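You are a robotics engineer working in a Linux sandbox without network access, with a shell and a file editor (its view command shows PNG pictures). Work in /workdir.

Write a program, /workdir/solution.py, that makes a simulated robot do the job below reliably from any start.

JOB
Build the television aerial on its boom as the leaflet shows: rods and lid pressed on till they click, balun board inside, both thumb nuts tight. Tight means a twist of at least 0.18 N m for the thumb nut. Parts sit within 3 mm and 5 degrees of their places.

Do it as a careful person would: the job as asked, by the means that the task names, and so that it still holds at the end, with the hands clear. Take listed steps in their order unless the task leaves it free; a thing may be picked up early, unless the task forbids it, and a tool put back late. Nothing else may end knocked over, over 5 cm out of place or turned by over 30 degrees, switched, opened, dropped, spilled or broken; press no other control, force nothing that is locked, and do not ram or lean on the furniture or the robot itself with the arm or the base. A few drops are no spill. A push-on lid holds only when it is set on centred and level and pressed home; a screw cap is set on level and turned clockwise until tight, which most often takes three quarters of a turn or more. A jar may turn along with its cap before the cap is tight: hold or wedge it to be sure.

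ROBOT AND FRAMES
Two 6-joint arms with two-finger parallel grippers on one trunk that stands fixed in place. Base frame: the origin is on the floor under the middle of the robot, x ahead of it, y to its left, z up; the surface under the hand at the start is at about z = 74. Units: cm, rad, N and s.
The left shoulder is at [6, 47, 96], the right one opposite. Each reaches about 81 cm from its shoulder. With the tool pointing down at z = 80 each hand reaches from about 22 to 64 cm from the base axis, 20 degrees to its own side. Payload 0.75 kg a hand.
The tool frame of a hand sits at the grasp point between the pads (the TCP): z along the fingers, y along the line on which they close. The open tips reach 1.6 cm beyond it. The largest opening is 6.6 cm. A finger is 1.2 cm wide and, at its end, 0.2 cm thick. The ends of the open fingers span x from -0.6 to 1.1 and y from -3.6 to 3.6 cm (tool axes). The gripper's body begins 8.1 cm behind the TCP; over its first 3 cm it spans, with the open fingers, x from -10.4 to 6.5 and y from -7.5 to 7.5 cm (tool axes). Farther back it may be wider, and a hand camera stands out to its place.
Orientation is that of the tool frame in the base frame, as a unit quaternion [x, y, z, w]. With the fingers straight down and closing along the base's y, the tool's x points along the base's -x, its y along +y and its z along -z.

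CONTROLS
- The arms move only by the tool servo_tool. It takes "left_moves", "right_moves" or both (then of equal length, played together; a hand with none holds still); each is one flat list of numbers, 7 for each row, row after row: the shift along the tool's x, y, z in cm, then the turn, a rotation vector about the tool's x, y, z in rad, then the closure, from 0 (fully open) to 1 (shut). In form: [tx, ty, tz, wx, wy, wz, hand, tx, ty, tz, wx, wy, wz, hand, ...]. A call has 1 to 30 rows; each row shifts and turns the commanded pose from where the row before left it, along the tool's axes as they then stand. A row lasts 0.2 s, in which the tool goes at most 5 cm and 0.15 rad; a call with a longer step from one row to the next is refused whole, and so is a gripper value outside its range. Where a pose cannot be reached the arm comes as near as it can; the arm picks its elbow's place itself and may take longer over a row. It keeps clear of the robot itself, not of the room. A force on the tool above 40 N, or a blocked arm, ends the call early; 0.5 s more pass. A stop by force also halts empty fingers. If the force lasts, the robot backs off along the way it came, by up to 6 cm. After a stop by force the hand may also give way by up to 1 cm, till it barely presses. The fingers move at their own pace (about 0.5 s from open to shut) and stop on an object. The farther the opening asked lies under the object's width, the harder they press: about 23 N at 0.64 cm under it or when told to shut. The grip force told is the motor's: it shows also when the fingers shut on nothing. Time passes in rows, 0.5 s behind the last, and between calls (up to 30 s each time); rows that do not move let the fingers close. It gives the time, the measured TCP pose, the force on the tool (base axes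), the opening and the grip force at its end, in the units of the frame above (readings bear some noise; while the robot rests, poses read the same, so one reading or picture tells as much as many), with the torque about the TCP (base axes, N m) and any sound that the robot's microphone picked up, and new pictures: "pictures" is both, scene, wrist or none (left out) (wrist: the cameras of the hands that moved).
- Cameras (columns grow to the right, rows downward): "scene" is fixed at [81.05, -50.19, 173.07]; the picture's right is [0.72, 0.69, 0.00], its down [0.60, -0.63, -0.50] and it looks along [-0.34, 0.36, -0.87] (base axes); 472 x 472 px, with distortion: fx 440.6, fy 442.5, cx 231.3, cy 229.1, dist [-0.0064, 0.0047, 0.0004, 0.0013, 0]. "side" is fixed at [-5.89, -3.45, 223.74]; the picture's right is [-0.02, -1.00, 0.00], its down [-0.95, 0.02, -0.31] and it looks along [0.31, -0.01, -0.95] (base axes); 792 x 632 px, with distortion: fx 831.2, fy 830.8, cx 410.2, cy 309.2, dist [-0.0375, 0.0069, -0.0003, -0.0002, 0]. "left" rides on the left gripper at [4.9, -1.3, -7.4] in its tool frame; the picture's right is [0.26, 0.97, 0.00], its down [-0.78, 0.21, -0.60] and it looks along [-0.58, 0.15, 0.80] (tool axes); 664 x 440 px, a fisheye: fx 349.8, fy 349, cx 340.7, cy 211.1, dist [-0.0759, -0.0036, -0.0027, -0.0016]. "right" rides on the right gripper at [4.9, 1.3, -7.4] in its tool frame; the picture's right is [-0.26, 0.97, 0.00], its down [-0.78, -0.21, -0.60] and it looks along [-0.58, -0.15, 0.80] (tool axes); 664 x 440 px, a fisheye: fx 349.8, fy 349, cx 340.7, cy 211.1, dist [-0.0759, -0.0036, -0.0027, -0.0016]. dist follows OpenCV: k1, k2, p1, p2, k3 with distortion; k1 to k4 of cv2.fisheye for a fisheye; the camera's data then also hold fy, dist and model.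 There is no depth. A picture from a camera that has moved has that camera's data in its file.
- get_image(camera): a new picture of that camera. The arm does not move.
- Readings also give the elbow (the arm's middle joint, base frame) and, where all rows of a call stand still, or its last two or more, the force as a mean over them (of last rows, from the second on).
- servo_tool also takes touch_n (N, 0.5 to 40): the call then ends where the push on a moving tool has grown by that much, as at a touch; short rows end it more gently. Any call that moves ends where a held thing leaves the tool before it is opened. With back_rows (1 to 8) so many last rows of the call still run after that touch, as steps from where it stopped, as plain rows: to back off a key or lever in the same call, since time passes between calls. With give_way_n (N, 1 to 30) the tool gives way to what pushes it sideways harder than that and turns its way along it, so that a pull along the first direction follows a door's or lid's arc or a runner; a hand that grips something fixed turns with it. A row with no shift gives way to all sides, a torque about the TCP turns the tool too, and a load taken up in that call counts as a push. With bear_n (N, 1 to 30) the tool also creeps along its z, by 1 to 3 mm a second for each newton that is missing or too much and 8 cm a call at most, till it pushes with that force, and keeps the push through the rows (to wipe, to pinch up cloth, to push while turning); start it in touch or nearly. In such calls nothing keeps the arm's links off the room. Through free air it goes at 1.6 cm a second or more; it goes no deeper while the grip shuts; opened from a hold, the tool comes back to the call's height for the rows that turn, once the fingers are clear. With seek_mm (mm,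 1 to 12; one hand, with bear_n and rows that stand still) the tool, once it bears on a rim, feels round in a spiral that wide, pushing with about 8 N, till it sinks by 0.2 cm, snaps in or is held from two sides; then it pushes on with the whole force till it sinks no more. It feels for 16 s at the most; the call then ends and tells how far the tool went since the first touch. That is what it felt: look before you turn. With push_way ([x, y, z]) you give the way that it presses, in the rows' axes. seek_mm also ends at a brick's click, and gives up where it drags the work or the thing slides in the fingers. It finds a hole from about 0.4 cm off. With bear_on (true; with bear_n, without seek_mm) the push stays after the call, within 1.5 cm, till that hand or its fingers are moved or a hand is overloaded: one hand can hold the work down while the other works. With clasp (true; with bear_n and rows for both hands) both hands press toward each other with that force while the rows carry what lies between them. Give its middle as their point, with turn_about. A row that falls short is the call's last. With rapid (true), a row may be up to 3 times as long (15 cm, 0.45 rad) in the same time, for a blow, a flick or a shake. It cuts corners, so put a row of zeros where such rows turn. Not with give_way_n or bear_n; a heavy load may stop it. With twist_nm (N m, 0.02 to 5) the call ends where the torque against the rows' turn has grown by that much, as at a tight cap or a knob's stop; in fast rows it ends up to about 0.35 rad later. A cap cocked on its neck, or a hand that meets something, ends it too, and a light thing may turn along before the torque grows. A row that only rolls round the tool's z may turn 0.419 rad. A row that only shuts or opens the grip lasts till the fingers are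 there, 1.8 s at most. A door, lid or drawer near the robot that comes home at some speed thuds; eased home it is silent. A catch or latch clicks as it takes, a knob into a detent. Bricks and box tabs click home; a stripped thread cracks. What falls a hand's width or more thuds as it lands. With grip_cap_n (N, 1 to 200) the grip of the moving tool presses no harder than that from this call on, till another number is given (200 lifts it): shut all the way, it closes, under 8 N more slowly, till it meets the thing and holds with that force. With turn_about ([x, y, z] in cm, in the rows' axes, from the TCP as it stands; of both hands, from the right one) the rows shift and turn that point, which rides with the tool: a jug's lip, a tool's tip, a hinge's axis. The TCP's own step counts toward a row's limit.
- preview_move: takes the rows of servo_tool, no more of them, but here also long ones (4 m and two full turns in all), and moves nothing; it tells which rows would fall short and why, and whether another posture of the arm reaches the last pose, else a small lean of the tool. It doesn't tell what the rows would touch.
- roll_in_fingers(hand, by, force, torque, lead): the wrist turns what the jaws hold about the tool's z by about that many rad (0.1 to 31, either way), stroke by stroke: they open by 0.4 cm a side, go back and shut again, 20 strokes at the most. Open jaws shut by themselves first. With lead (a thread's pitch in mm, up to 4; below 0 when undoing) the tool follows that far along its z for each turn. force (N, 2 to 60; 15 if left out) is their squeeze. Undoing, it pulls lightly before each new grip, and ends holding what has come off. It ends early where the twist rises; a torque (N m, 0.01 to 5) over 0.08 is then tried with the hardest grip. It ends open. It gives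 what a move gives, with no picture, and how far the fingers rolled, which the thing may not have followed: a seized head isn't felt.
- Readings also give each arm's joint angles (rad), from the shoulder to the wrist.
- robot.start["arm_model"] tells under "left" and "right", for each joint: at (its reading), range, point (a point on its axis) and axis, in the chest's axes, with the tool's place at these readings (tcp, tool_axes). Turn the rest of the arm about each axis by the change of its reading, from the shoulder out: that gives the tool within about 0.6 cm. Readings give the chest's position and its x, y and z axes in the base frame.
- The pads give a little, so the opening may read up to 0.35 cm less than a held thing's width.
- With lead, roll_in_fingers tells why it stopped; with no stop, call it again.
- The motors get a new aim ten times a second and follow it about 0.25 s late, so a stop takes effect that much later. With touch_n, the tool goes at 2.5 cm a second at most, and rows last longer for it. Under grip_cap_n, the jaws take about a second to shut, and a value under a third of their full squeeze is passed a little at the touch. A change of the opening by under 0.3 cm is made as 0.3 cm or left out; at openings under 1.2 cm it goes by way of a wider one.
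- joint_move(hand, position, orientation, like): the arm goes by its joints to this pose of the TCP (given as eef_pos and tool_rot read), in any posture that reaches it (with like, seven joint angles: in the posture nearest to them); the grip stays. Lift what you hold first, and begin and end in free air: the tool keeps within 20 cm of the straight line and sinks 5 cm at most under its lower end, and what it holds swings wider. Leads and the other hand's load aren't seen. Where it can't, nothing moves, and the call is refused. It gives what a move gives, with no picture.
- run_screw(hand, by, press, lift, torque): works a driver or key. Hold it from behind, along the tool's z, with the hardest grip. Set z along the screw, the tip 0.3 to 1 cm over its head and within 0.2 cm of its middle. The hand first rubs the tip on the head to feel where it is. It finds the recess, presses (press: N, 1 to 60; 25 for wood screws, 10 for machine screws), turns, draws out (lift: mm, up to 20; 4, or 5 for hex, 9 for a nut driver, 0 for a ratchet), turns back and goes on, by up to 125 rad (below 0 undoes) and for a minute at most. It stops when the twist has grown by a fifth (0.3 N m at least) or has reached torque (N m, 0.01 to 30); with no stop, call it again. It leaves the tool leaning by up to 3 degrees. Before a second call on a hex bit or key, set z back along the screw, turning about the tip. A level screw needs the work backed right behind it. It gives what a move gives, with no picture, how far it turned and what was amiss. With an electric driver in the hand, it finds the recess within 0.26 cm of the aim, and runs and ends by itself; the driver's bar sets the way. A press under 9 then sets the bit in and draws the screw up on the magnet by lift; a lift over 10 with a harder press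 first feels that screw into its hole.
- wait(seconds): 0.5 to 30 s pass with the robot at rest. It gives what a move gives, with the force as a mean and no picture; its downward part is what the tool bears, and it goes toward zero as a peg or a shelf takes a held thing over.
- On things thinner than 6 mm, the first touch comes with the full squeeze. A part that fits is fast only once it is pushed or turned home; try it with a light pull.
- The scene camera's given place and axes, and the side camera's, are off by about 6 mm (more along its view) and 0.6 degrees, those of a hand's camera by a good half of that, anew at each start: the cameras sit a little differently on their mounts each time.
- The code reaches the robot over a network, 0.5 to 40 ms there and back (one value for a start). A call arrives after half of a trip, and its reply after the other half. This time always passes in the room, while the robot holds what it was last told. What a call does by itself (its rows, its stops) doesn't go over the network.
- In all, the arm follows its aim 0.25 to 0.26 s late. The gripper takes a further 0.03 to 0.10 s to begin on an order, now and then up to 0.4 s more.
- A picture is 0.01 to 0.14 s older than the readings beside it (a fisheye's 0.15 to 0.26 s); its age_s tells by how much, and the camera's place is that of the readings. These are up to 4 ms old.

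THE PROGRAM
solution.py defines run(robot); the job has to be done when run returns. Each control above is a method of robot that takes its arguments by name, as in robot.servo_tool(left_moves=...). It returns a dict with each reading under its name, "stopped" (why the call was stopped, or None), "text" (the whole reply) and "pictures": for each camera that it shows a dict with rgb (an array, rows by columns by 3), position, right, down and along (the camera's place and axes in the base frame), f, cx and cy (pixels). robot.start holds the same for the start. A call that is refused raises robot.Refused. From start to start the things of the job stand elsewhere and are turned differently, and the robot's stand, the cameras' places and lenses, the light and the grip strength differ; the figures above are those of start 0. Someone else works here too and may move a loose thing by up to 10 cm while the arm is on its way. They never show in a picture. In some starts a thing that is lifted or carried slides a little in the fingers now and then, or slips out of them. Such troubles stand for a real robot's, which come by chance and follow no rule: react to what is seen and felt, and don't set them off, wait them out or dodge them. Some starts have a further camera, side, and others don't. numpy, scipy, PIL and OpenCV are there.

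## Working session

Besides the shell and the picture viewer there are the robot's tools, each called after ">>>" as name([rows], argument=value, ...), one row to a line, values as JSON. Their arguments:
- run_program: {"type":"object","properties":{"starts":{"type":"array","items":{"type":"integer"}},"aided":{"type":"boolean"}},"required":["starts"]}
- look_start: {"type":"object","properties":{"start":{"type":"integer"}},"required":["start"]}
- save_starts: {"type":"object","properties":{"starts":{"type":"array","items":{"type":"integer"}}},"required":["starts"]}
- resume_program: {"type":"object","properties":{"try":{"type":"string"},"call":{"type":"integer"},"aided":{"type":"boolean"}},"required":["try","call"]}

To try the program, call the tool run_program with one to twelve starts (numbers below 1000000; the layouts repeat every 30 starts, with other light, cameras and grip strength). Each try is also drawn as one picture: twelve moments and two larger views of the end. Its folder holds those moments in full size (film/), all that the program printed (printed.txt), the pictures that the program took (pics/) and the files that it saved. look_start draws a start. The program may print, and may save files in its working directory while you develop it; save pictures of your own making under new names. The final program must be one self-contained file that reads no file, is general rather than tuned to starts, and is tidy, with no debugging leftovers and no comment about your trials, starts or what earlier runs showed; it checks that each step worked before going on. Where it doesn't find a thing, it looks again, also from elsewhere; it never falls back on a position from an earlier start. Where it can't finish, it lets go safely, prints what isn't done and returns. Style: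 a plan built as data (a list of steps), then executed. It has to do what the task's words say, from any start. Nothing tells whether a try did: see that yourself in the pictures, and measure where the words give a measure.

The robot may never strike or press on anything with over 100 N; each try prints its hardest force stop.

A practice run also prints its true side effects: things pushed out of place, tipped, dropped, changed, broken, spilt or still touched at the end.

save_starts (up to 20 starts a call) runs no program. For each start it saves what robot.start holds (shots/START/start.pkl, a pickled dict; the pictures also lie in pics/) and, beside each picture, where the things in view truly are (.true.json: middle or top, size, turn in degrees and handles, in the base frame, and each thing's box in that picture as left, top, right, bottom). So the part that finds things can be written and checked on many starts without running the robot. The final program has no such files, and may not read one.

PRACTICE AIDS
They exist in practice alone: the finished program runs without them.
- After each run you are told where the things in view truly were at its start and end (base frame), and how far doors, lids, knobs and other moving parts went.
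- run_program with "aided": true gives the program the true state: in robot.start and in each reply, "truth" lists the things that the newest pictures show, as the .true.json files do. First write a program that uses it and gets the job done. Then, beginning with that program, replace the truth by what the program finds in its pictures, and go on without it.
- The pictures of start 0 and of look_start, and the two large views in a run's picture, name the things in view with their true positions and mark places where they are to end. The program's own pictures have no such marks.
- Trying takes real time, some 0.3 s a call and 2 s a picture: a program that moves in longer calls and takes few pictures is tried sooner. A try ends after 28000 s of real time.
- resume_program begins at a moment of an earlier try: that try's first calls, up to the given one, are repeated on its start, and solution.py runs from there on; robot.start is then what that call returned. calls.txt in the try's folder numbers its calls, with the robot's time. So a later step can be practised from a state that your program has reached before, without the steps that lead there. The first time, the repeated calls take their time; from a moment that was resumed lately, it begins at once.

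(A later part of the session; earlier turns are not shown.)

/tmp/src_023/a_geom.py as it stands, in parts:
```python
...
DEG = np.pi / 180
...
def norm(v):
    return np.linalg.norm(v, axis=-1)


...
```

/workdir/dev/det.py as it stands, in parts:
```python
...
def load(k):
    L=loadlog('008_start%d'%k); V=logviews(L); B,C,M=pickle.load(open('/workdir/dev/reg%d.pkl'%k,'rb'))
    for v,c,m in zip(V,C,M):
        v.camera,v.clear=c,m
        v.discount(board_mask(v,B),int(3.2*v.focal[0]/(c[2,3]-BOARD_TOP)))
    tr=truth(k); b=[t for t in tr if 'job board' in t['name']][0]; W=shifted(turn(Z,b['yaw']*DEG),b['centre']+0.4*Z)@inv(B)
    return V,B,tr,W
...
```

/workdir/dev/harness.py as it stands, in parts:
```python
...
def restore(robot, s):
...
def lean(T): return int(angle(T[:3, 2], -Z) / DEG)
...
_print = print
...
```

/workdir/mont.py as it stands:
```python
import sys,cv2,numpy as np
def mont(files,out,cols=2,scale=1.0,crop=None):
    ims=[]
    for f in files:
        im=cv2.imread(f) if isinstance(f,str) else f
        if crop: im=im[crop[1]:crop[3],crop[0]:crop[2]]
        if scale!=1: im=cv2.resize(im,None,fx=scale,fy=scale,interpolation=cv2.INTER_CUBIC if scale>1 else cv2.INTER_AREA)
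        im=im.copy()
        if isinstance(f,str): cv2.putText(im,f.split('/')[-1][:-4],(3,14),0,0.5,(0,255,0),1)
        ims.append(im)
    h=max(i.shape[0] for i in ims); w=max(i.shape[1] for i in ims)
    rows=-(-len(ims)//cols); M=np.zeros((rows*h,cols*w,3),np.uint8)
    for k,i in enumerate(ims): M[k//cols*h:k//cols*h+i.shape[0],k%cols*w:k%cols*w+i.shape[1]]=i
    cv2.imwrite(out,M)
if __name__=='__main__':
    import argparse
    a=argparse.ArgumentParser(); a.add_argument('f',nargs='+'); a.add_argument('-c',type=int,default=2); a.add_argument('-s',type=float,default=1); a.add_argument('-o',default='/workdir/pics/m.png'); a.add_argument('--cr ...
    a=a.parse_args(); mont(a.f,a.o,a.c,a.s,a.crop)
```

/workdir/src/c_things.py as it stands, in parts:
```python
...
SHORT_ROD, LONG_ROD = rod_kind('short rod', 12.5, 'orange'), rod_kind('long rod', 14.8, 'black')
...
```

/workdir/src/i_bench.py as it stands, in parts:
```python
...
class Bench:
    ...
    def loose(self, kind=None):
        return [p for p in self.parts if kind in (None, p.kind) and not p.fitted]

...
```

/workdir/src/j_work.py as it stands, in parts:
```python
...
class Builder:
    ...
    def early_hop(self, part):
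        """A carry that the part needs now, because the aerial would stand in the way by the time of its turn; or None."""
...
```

View /workdir/pics/m.png

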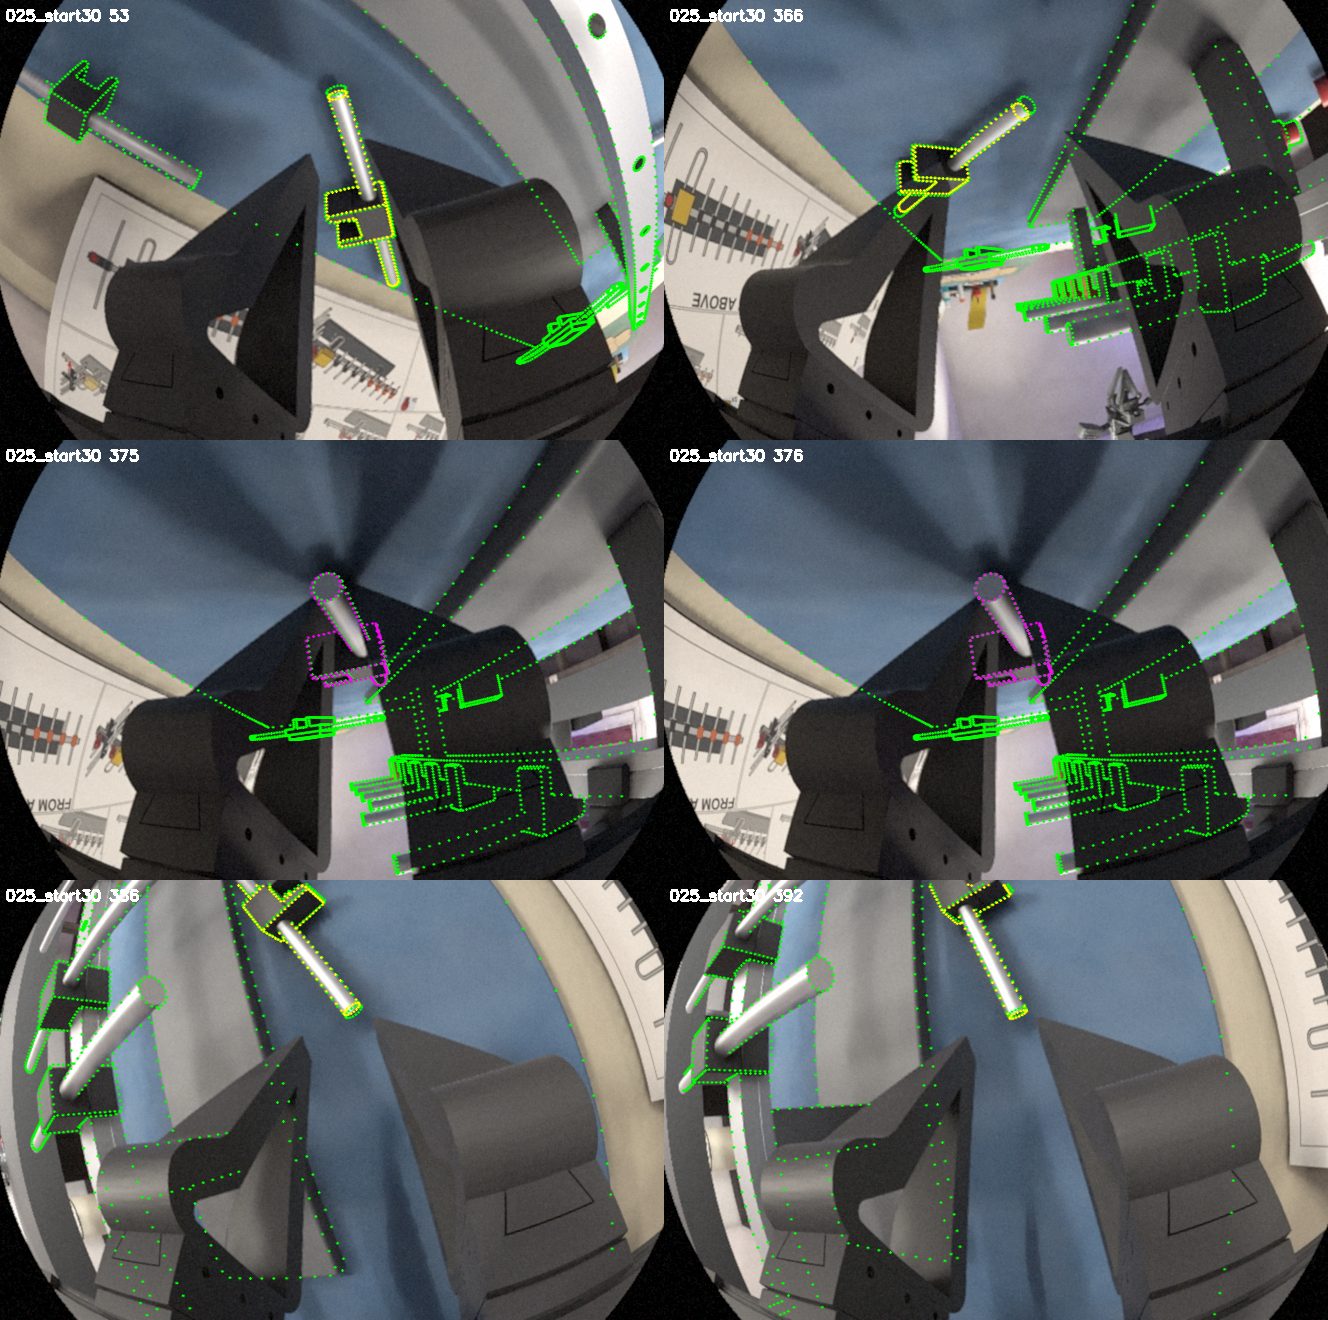

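```bash
cd /workdir && export OMP_NUM_THREADS=1; cat > /tmp/t1.py <<'EOF'
exec(open('/workdir/dev/lib.py').read())
S=pickle.load(open('/workdir/runs/025_start30/states.pkl','rb')); _print(sorted(S))
b=restore(None,S[53]); bench=b.bench
part=min(bench.loose(LONG_ROD),key=lambda p:norm(p.T[:2,3]-[58,-4])); _print(part.T.round(2),part.vetted,bench.board[:3,3],[a.error[:3] for a in b.arms])
_ph=plan_hops
def plan_hops(*a,**k):
    t=time.time(); r=_ph(*a,**k); _print('plan',k,r and (round(r.cost,1),[(h.arm.side,h.grasp.width,round(h.grasp.skew/DEG),lean(h.source@h.grasp.T),lean(h.target@h.grasp.T),h.target[:3,3].round()) for h in r.hops]),'%.1f s'%(time.time()-t)); return r
_print(b.early_hop(part))
EOF
python /tmp/t1.py | cut -c1-400; cat dev/cover.py
```

```text
[46, 53, 61, 65, 74, 87, 94, 98, 109, 123, 130, 140, 145, 154, 159, 167, 180, 189, 194, 203, 207, 215, 230, 239, 258, 266, 271, 282, 297, 306, 311, 324, 332, 336, 348, 360, 374, 375, 384, 386, 390, 392, 396, 398, 402, 404]
[[ 0.02 -0.55 -0.84 58.64]
 [ 0.02 -0.84  0.55 -4.68]
 [-1.   -0.02 -0.01 75.11]
 [ 0.    0.    0.    1.  ]] True [45.  -4.  74.8] [array([-1.9 , -1.37,  0.11]), array([-1.33, -0.88, -0.05])]
plan {} None 3.9 s
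plan {} None 1.3 s
plan {'harder': True} None 1.6 s
None
# cover.py N : share of random lying poses behind the boom that can be picked
__name__='x'; exec(open('/workdir/dev/plantest.py').read())
rnd=np.random.default_rng(0); S=loadstart(0); arms=[Kinematics(S,s) for s in('left','right')]; bad=[]; BAD=[]; n=0; t=time.time()
LAY=[layout(k) for k in range(30)]
if len(sys.argv)>2:
    for name in NAME.values():
        P=np.array([p[1][:3,3] for B,ps in LAY for p in ps if p[0] is name]); _print(name.name,P.min(0),P.max(0),'far centre',[p[:2].round().tolist() for p in P if p[0]>50 and abs(p[1])<15])
    _print(np.array([B[:3,3] for B,_ in LAY]).min(0),np.array([B[:3,3] for B,_ in LAY]).max(0))
while n<int(sys.argv[1]):
    B=LAY[rnd.integers(30)][0]; kind=[LONG_ROD,SHORT_ROD][int(rnd.integers(6)==0)]; r=rnd.choice(3,p=[.15,.7,.15]); p=np.array([rnd.uniform(-18,18),rnd.uniform(5,19),0])
    T=B@settled(kind,shifted(turn(Z,rnd.uniform(0,7))@kind.rests[r],p)); sp=Space(B,[(BOOM,B),(LEAFLET,B@pose([0,22,-.8]))])
    if min(sh.clearance(carry(inv(P)@T,kind.shape.cloud)) for sh,P in[(BOOM,B),(LEAFLET,B@pose([0,22,-.8]))])<.1: continue
    n+=1; c=plan_harder(arms,kind,[End(T,sp)],[],sp); c or BAD.append((kind.name,T,B))
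    if not c: bad.append((kind.name[0],int(r),T[:2,3].round().tolist(),int(p[1]),int(np.arctan2(T[1,1],T[0,1])/DEG%180)))
pickle.dump(BAD,open('/tmp/bad.pkl','wb')); _print(len(bad),'of',n,'%.0f s'%(time.time()-t)); [_print(b) for b in sorted(bad)]
```

```bash
cd /workdir && ls && wc -l src/*.py && cat /tmp/t1.py
```

```text
crops.py
dev
mk.py
mont.py
old
pics
runs
shots
solution.py
src
start0
survey.py
survey.txt
survey2.py
   111 src/a_geom.py
   125 src/b_shape.py
   214 src/c_things.py
   148 src/d_view.py
   121 src/e_fit.py
   265 src/f_arm.py
   311 src/g_plan.py
   207 src/h_spot.py
   196 src/i_bench.py
   457 src/j_work.py
    22 src/k_run.py
  2177 total
exec(open('/workdir/dev/lib.py').read())
S=pickle.load(open('/workdir/runs/025_start30/states.pkl','rb')); _print(sorted(S))
b=restore(None,S[53]); bench=b.bench
part=min(bench.loose(LONG_ROD),key=lambda p:norm(p.T[:2,3]-[58,-4])); _print(part.T.round(2),part.vetted,bench.board[:3,3],[a.error[:3] for a in b.arms])
_ph=plan_hops
def plan_hops(*a,**k):
    t=time.time(); r=_ph(*a,**k); _print('plan',k,r and (round(r.cost,1),[(h.arm.side,h.grasp.width,round(h.grasp.skew/DEG),lean(h.source@h.grasp.T),lean(h.target@h.grasp.T),h.target[:3,3].round()) for h in r.hops]),'%.1f s'%(time.time()-t)); return r
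_print(b.early_hop(part))
```

```bash
cd /workdir && cat src/j_work.py
```

```text
# ------------------------------------------------------------------- the work

Step = namedtuple('Step', 'what kind seats fasten')
TIGHT, NUT_MOST_TURN, NUT_GRIP_HEIGHT, NUT_OPENING = 0.18, 56, 3.9, 3.3
PATIENCE = 26


class Builder:
    """Carries out the steps of a plan: looks, plans the carries, does the first one, and looks again."""

    def __init__(self, robot, plan):
        self.robot, self.plan = robot, plan
        self.arms = [Arm(robot, side) for side in ('left', 'right')]
        self.wanted = {kind: sum(len(step.seats) for step in plan if step.kind is kind) for kind in KINDS}
        self.bench, self.active, self.shunned = None, None, []
        self.held, self.hold, self.taken_at = None, None, None

    # Moving

    def park_pose(self, arm):
        return shifted(DOWN, [30, -arm.sign * 47, 105])

    def travel(self, arm, T, opening=None, space=None, first=()):
        """Takes the tool to T by a free route, which may begin with given postures; the other arm keeps away."""
        if self.active not in (None, arm):
            self.park()
        self.active = arm
        space, end = space or self.bench.space(self.held), arm.joints_for(T)
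        load = self.held and (self.held.kind.shape, self.hold)
        width = round(float(arm.width if opening is None else max(opening, 0)), 1)
        if np.isnan(end).any():
            raise Setback('out of reach')
        route = space.route(arm, first[-1] if len(first) else arm.q, end, width, load)
        if route is None:
            raise Setback('no free way')
        if not len(first):
            arm.regain_step()
        if opening is not None:
            arm.closure = 1 - opening / OPENING
        if not arm.follow(list(first) + route, functools.partial(space.speeds, arm, width, load)):
            raise Setback(arm.reply['stopped'] or 'out of reach')

    def park(self):
        if self.active:
            self.travel(self.active, self.park_pose(self.active))
            self.active = None

    # Finding the parts

    def survey(self):
        """Finds the board, learns each arm's errors from pictures of it, and finds the parts in the same pictures."""
        self.bench, views = Bench(self.robot.start['pictures']['scene']), []
        for arm in self.arms[::-1]:
            self.travel(arm, self.park_pose(arm), OPENING, self.bench.sky)
            self.active = None
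        for camera in ('scene', 'side'):
            if self.bench.certainty < 1 and camera in self.robot.start['pictures']:
                other = Bench(self.robot.get_image(camera=camera)['pictures'][camera])
                self.bench = max(self.bench, other, key=lambda bench: bench.certainty)
        for arm in self.arms:
            own = []
            for aside, ahead, heading, distance in SURVEY:
                T = self.bench.vantage(arm, carry(self.bench.board, [arm.sign * aside, ahead, 0]), heading, distance)
                if T is not None:
                    self.travel(arm, T, OPENING, self.bench.sky)
                    own.append(self.bench.picture(arm))
            self.bench.calibrate(arm, own)
            views += own
            self.travel(arm, self.park_pose(arm), OPENING, self.bench.sky)
            self.active = None
        self.seek_missing(views, self.bench.take_stock(views, self.missing()))

    def missing(self):
        short = {kind: n - sum(p.kind is kind for p in self.bench.parts) for kind, n in self.wanted.items()}
        return {kind: n for kind, n in short.items() if n > 0}

    def seek_missing(self, views, hints, most=16):
        """Looks for parts that are unaccounted for: at the hinted places first, then wherever least has been seen."""
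        bench = self.bench
        spots = np.array([(x, y, 0) for x in np.arange(-52, 53, 2) for y in np.arange(-21, 26, 2)], float)
        for shape, T in bench.fixtures:
            spots = spots[shape.depths(carry(inv(T) @ bench.board, spots + 0.5 * Z)).min(1) > 0.5]
        nearness = np.exp(-(norm(spots[:, None] - spots) / 8) ** 2)
        worth = 0.1 + 0.3 ** bench.sightings(views, spots)
        for _ in range(most):
            if not self.missing():
                return
            for rank, hint in enumerate(hints):
                worth += 10 / (1 + rank) * np.exp(-(norm(carry(bench.board, spots) - hint) / 7) ** 2)
            spot = spots[(nearness @ worth).argmax()]
            target, fresh = carry(bench.board, spot), []
            arm = min(self.arms, key=lambda a: norm(a.shoulder - target))
            for heading in (-20, 100):
                T = bench.vantage(arm, target, heading, 29)
                if T is not None:
                    self.travel(arm, T, OPENING, bench.sky if bench.sky.clearance(hand_solid(OPENING), arm.tool) > 1 else None)
                    fresh.append(bench.look(arm))
            worth *= 0.3 ** bench.sightings(fresh, spots) * np.where(norm(spots - spot) < 6, 0.3, 1)
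            hints = []
            if fresh:
                bench.take_stock(fresh, self.missing(), np.clip(spot[:2] + [[-20], [20]], *WORK_AREA))

    def clear_doubts(self):
        doubted = [p for p in self.bench.parts if p.doubted]
        self.bench.parts = [p for p in self.bench.parts if not p.doubted]
        self.seek_missing([], [p.T[:3, 3] for p in doubted])

    # Taking and setting down

    def pick(self, part, hop):
        arm, grasp, bench = hop.arm, hop.grasp, self.bench
        space, around, planned = bench.space(), bench.space(part), swung(part.T, grasp) @ grasp.T
        back = planned @ pose(-4.5 * Z)
        if not space.free(arm, arm.joints_for(back[None]), 0.6, grasp.opening):
            back = back @ pose(2 * Z)
        self.shunned.append((arm, planned))
        self.travel(arm, back, grasp.opening)
        if not bench.place_exactly(part, bench.look(arm)):
            self.shunned.pop()
            raise Setback(f'the {part.kind.name} is not where it lay')
        T = swung(part.T, grasp) @ grasp.T
        far, turned = gap(planned, T)
        if far > 1.5 or turned > 12 * DEG or not around.free(arm, arm.joints_for(T[None]), 0.05, grasp.opening):
            raise Setback(f'the {part.kind.name} lies differently')
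        short = T @ pose(-2.0 * Z)
        if arm.line(short, 2) and arm.settle(short, 0.15, 2) and arm.line(T) and arm.settle(T, tries=4):
            if grasp.skew:
                arm.set_opening(0, grip_cap_n=6)
            arm.set_opening(0, grip_cap_n=200)
            if abs(arm.width - grasp.width + 0.1) < 0.35:
                self.held, self.taken_at = part, T
                self.hold = inv(grasp.T @ exp6(log6(inv(T) @ arm.tool) * [1, 0, 1, 0, 1, 0]))
                self.shunned.pop()
                return
        self.let_go(arm, grasp.opening)
        raise Setback(f'missed the {part.kind.name}')

    def carry_over(self, arm, target, offset):
        """Lifts the held part and brings it near the target; looks at how it is held and where the hand truly is."""
        part, space = self.held, self.bench.space(self.held)
        shifts = space.lift(arm, arm.tool, round(float(arm.width), 1), (part.kind.shape, self.hold))
        lift = arm.joints_for(shifted(arm.tool, np.outer([1, 2], Z) if shifts is None else shifts))
        self.travel(arm, shifted(target @ inv(self.hold), offset), first=lift[~np.isnan(lift[:, 0])] if arm.in_step else ())
        return self.check_hold(arm)

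    def check_hold(self, arm):
        """Looks at the held part; False where it seems to be there but cannot be made out."""
        part = self.held
        if arm.width < 0.3:
            raise Setback(f'the {part.kind.name} has slipped out')
        view = self.bench.picture(arm)
        find = self.bench.find_hold(arm, view, part.kind, self.hold)
        self.hold = find.T if find else self.hold
        part.T = arm.tool @ self.hold
        self.bench.look(arm, view, part)
        return bool(find)

    def let_go(self, arm, opening):
        """Opens the fingers and draws them back."""
        arm.set_opening(opening)
        self.held = None
        arm.line(arm.tool @ pose(-2.5 * Z), 1.5)

    def aim(self, arm, target, opening):
        """The tool's pose that puts the held part, as it is held now, at the target."""
        T = target @ inv(self.hold)
        if not self.bench.space(self.held).free(arm, arm.joints_for(T[None]), 0, opening):
            raise Setback(f'the {self.held.kind.name} has slid too far in the fingers')
        return T

    def set_down(self, part, hop):
        arm, space = hop.arm, self.bench.space(part)
        way = space.way_out(arm, hop.target @ hop.grasp.T, hop.grasp.width, (part.kind.shape, self.hold))
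        offset = 2 * (Z if way is None else way)
        self.carry_over(arm, hop.target, offset)
        T = self.aim(arm, hop.target, hop.grasp.opening)
        if gap(arm.tool, shifted(T, offset))[1] > 4 * DEG:
            arm.line(shifted(T, offset))
        if not (arm.line(raised(T, 0.05)) and arm.settle(T, 0.15, 2)):
            raise Setback(f'could not set the {part.kind.name} down')
        part.T = shifted(hop.target, ((arm.tool @ self.hold)[:3, 3] - hop.target[:3, 3]) * [1, 1, 0])
        part.vetted = False
        self.let_go(arm, hop.grasp.opening)

    def move(self, part, hop):
        self.pick(part, hop)
        self.set_down(part, hop)

    def empty_hand(self, plainly):
        """After a setback: sets down what the hand holds, if need be back where it was taken, or notes that it is lost."""
        arm, part = self.active, self.held
        if arm.width > 0.3 and not plainly:
            self.check_hold(arm)
            width, space = round(float(arm.width) + 0.1, 1), self.bench.space(part)
            source = End(part.T, None, (arm, Grasp(inv(self.hold), width, min(width + 1.2, OPENING), 0, None)))
            goals = [End(T, space) for step in self.plan if step.kind is part.kind for T in self.open_seats(step)]
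            chain = plan_hops(self.arms, part.kind, [source], goals, space) or plan_harder(self.arms, part.kind, [source], [], space)
            if chain:
                return self.set_down(part, chain.hops[0])
        if arm.width > 0.3:
            self.travel(arm, raised(self.taken_at, 3))
            sunk = BOARD_TOP - carry(self.taken_at @ self.hold, part.kind.shape.corners)[:, 2].min()
            arm.line(raised(self.taken_at, np.clip(sunk, 0.2, 1.5)), 0.8)
        part.T, part.doubted = arm.tool @ self.hold, True
        self.let_go(arm, min(max(arm.width, 2) + 1.2, OPENING))

    # Fitting

    def height(self, arm, seat):
        return (arm.tool @ self.hold)[2, 3] - seat[2, 3]

    def pass_gate(self, arm, T, seat, gate):
        """Lines the held part up just above where it may catch, and lets it down past there, feeling round if it does."""
        above, below = raised(T, gate + 0.3), raised(T, gate - 0.55)

        def through():
            return self.height(arm, seat) < gate - 0.3

        for radius in (0.15, 0.25):
            if through() or not (arm.line(above) and arm.settle(above, 0.09, 3, self.hold[:3, 3], 0.3)):
                break
            arm.line(below, 0.4, slack=0.13)
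            if not through():
                circle = carry(turn(Z, np.arange(9) * np.pi / 4), radius * X)
                arm.follow(arm.joints_for(shifted(below, np.vstack([circle, 0 * X]))), 0.8 * radius)
        return through()

    def lower(self, arm, seat, gates):
        """Lets the held part down past these heights over its seat; where it catches, looks again and tries anew."""
        for attempt in range(3):
            if attempt and not self.check_hold(arm):
                break
            T = self.aim(arm, seat, round(float(arm.width) + 0.6, 1))
            if all(self.pass_gate(arm, T, seat, gate) for gate in gates):
                return T
            self.back_off(arm, seat)
        raise Setback(f'the {self.held.kind.name} does not go on')

    def back_off(self, arm, seat):
        arm.line(raised(arm.tool, self.held.kind.gates[0] + 1 - self.height(arm, seat)), 0.8)

    def lean_on(self, arm, seat, force):
        arm.press(raised(seat @ inv(self.hold), self.height(arm, seat) - 0.1), force, self.hold[:3, 3])

    def press_till_click(self, arm, seat, forces):
        for force in forces:
            if not arm.clicked:
                self.lean_on(arm, seat, force)
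        arm.press(arm.tool, 0, self.hold[:3, 3])
        return arm.clicked

    def take_higher(self, arm):
        """Takes a part that rests on its seat anew, so that the fingertips cannot bear on the seat."""
        T, resting = raised(arm.tool, 0.3), arm.tool @ self.hold
        arm.set_opening(arm.width + 0.7)
        if arm.line(T):
            arm.settle(T)
        arm.set_opening(0)
        self.hold = inv(arm.tool) @ resting

    def press_on(self, arm, seat):
        """Presses the part on till it clicks."""
        arm.clicked = False
        T = self.lower(arm, seat, self.held.kind.gates)
        if self.height(arm, seat) > 0.3:
            arm.line(raised(T, 0.1), 0.5)
        if not self.press_till_click(arm, seat, (6, 14, 20)) and self.height(arm, seat) < 0.25:
            self.take_higher(arm)
        if not (arm.clicked or self.press_till_click(arm, seat, (14, 23, 32))):
            self.back_off(arm, seat)
            raise Setback(f'the {self.held.kind.name} does not click')

    def rest_on(self, arm, seat):
        """Lets the part down till its seat bears it."""
        T = self.lower(arm, seat, self.held.kind.gates)
        arm.line(raised(T, 0.05), 0.5)
        self.lean_on(arm, seat, 2)
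        if self.height(arm, seat) > 0.3:
            self.back_off(arm, seat)
            raise Setback(f'the {self.held.kind.name} does not go home')

    def screw_on(self, arm, seat):
        """Starts the nut on its stud, and turns it down stroke by stroke till it is tight."""
        grip = frame(carry(seat, NUT_GRIP_HEIGHT * Z), (seat @ inv(self.hold))[:3, 1], -Z)
        back, forth = self.bench.space(self.held).sweep(arm, grip, NUT_OPENING)
        turns = [seat @ turn(Z, -a) for a in (np.clip(forth - 1.2, back, 0), min(forth, 1.2))]
        self.lower(arm, turns[0], NUT.gates)
        for S in turns:
            self.lean_on(arm, S, 2)
        begin, idle = grip @ turn(Z, back), [0.08]
        for _ in range(3):
            if not self.spin_down(arm, begin, forth - back, idle):
                break
            if self.tighten(arm, begin, forth - back, np.median(idle)):
                return
        self.back_off(arm, seat)
        raise Setback('the thumb nut does not get tight')

    @staticmethod
    def regrip(arm, begin, within):
        """Lets go of the nut, rolls back to where a stroke begins, and takes it anew."""
        arm.set_opening(NUT_OPENING)
        arm.regain_step()
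        arm.roll(arm.sign * (arm.joints_for(begin)[5] - arm.command[5]))
        arm.settle(begin, within, 3, upright=0.4)
        arm.set_opening(0)

    def spin_down(self, arm, begin, stroke, idle):
        """Turns the nut till it meets its seat, and notes the twist that the joint reads while it runs free."""
        for turned in np.arange(0, NUT_MOST_TURN, max(stroke, 0.5)):
            self.regrip(arm, begin, 0.15 if turned else 0.1)
            if not arm.roll(stroke, 0.4 if turned + stroke < 27 else 0.2, twist_nm=0.1):
                return True
            idle.append(arm.twist)
        return False

    def tighten(self, arm, begin, stroke, idle):
        """Turns on in small steps till the twist is well over the mark, or the fingers slip with enough of it."""
        self.regrip(arm, begin, 0.1)
        twists = []
        for _ in range(min(16, int(stroke / 0.05))):
            arm.roll(0.05)
            twists.append(arm.twist - idle)
            if sum(twists[-2:]) / 2 > TIGHT + 0.11:
                break
        return sum(twists[-3:]) / 3 > TIGHT + 0.03

    def fit_on(self, part, hop, fasten):
        """Takes the part, fastens it on its seat, and checks that it has stayed there."""
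        arm, seat, name = hop.arm, hop.target, part.kind.name
        self.pick(part, hop)
        self.shunned.append((arm, seat @ hop.grasp.T))
        if not self.carry_over(arm, seat, (part.kind.gates[0] + 1) * Z):
            raise Setback(f'cannot make out how the {name} is held')
        fasten(self, arm, seat)
        part.T = seat
        self.let_go(arm, min(hop.grasp.width + 0.8, OPENING))
        find = self.bench.find_on_seat(part, self.bench.look(arm, held=part), seat)
        if find.fill < 0.3:
            part.doubted = True
            raise Setback(f'the {name} has not stayed in its place')
        far, turned = gap(seat @ pose(part.kind.shape.centre), find.T @ pose(part.kind.shape.centre))
        if fasten is Builder.rest_on and convincing(find) and (far > 0.35 or turned > 5 * DEG):
            part.T = find.T
            raise Setback(f'the {name} sits askew')
        part.fitted = True
        self.shunned.pop()

    # Steps

    def seats(self, step):
        return [self.bench.board @ pose(seat) for seat in step.seats]

    def open_seats(self, step):
        return [T for T in self.seats(step)
                if not any(p.fitted and p.kind is step.kind and gap(p.T, T)[0] < 1 for p in self.bench.parts)]

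    def early_hop(self, part):
        """A carry that the part needs now, because the aerial would stand in the way by the time of its turn; or None."""
        bench, kind = self.bench, part.kind
        last = max(k for k, step in enumerate(self.plan) if step.kind is kind)
        built = [(step.kind.shape, T) for step in self.plan[:last] for T in self.seats(step)]
        seats = self.open_seats(self.plan[last])
        goals = [End(T, Space(bench.board, bench.fixtures + built)) for T in seats]
        built += [(kind.shape, T) for T in self.seats(self.plan[last]) if len(seats) > 1]
        gone = [p for p in bench.loose() if p.kind not in [step.kind for step in self.plan[last + 1:]]]
        then = bench.space(part, *gone, more=built)
        late = plan_hops(self.arms, kind, [End(part.T, then)], goals, then)
        if late and late.cost < 11.5 * len(late.hops) + 3:
            return None
        early = plan_harder(self.arms, kind, [End(part.T, bench.space(part))], goals, bench.space(part, more=built), self.shunned)
        return early.hops[0] if early and len(early.hops) > 1 and (not late or early.cost < late.cost - 3) else None

    def look_ahead(self):
        """Moves the loose parts that would get out of reach to where they can be had later."""
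        def distance(part):
            return abs(carry(inv(self.bench.board), part.T[:3, 3])[1])

        for part in sorted(self.bench.loose(), key=distance, reverse=True):
            if not part.vetted:
                hop = self.early_hop(part)
                if hop:
                    self.move(part, hop)
                part.vetted = True

    def best_chain(self, step, *ignored):
        bench, loose = self.bench, self.bench.loose(step.kind)
        space = bench.space(*ignored, *loose if len(loose) == 1 else ())
        return loose and (plan_hops if ignored else plan_harder)(
            self.arms, step.kind, [End(p.T, bench.space(p, *ignored)) for p in loose],
            [End(T, space) for T in self.open_seats(step)], space, self.shunned)

    def make_room(self, step):
        """Moves aside a part that keeps the hands from the step's parts, their seats or a place in between."""
        bench = self.bench
        spots = np.array([T[:3, 3] for T in [p.T for p in bench.loose(step.kind)] + self.open_seats(step)])
        others = [p for p in bench.loose() if p.kind is not step.kind]
        for part in sorted(others, key=lambda p: norm(carry(p.T, p.kind.shape.cloud)[:, None] - spots).min()):
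            chain = self.best_chain(step, part)
            if chain:
                needed = [thing for hop in chain.hops for T in (hop.source, hop.target)
                          for thing in ((step.kind.shape, T), (hand_solid(hop.grasp.opening), T @ hop.grasp.T))]
                source = End(part.T, bench.space(part))
                aside = plan_harder(self.arms, part.kind, [source], [], bench.space(more=needed), self.shunned)
                if aside:
                    self.move(part, aside.hops[0])
                    part.vetted = True
                    return
        for part in bench.loose(step.kind):
            part.doubted = True
        raise Setback(f'no way to bring a {step.kind.name} to its place')

    def advance(self, step):
        """Does the first carry of the best chain that brings one more of the step's parts to its seat."""
        chain = self.best_chain(step)
        if not chain:
            return self.make_room(step)
        part, hop = self.bench.loose(step.kind)[chain.first], chain.hops[0]
        if len(chain.hops) > 1:
            self.move(part, hop)
            part.vetted = True
        else:
            self.fit_on(part, hop, step.fasten)

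    def complete(self, step):
        """Works at a step till all its seats are filled, or till too many carries and setbacks have come without a gain."""
        effort, stuck = Counter(), 0
        while (left := len(self.open_seats(step))) and effort[left] < PATIENCE:
            effort[left] += 1
            try:
                if self.held:
                    stuck += 1
                    self.empty_hand(plainly=stuck > 2)
                stuck = 0
                self.clear_doubts()
                self.look_ahead()
                self.advance(step)
            except Setback as setback:
                print(f'{step.what}: {setback}')
                effort[left] += 1
        return not left

    def withdraw(self):
        """Lets go of whatever is held, and takes the hands clear."""
        for last_resort in (False, True):
            try:
                if self.held and last_resort:
                    self.active.line(raised(self.active.tool, BOARD_TOP + 3 - self.active.tool[2, 3]), 0.5, touch_n=10)
                    self.let_go(self.active, OPENING)
                elif self.held:
                    self.empty_hand(plainly=True)
                return self.park()
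            except Setback as setback:
                print(f'withdrawing: {setback}')
        self.active.line(raised(self.active.tool, 12))
```

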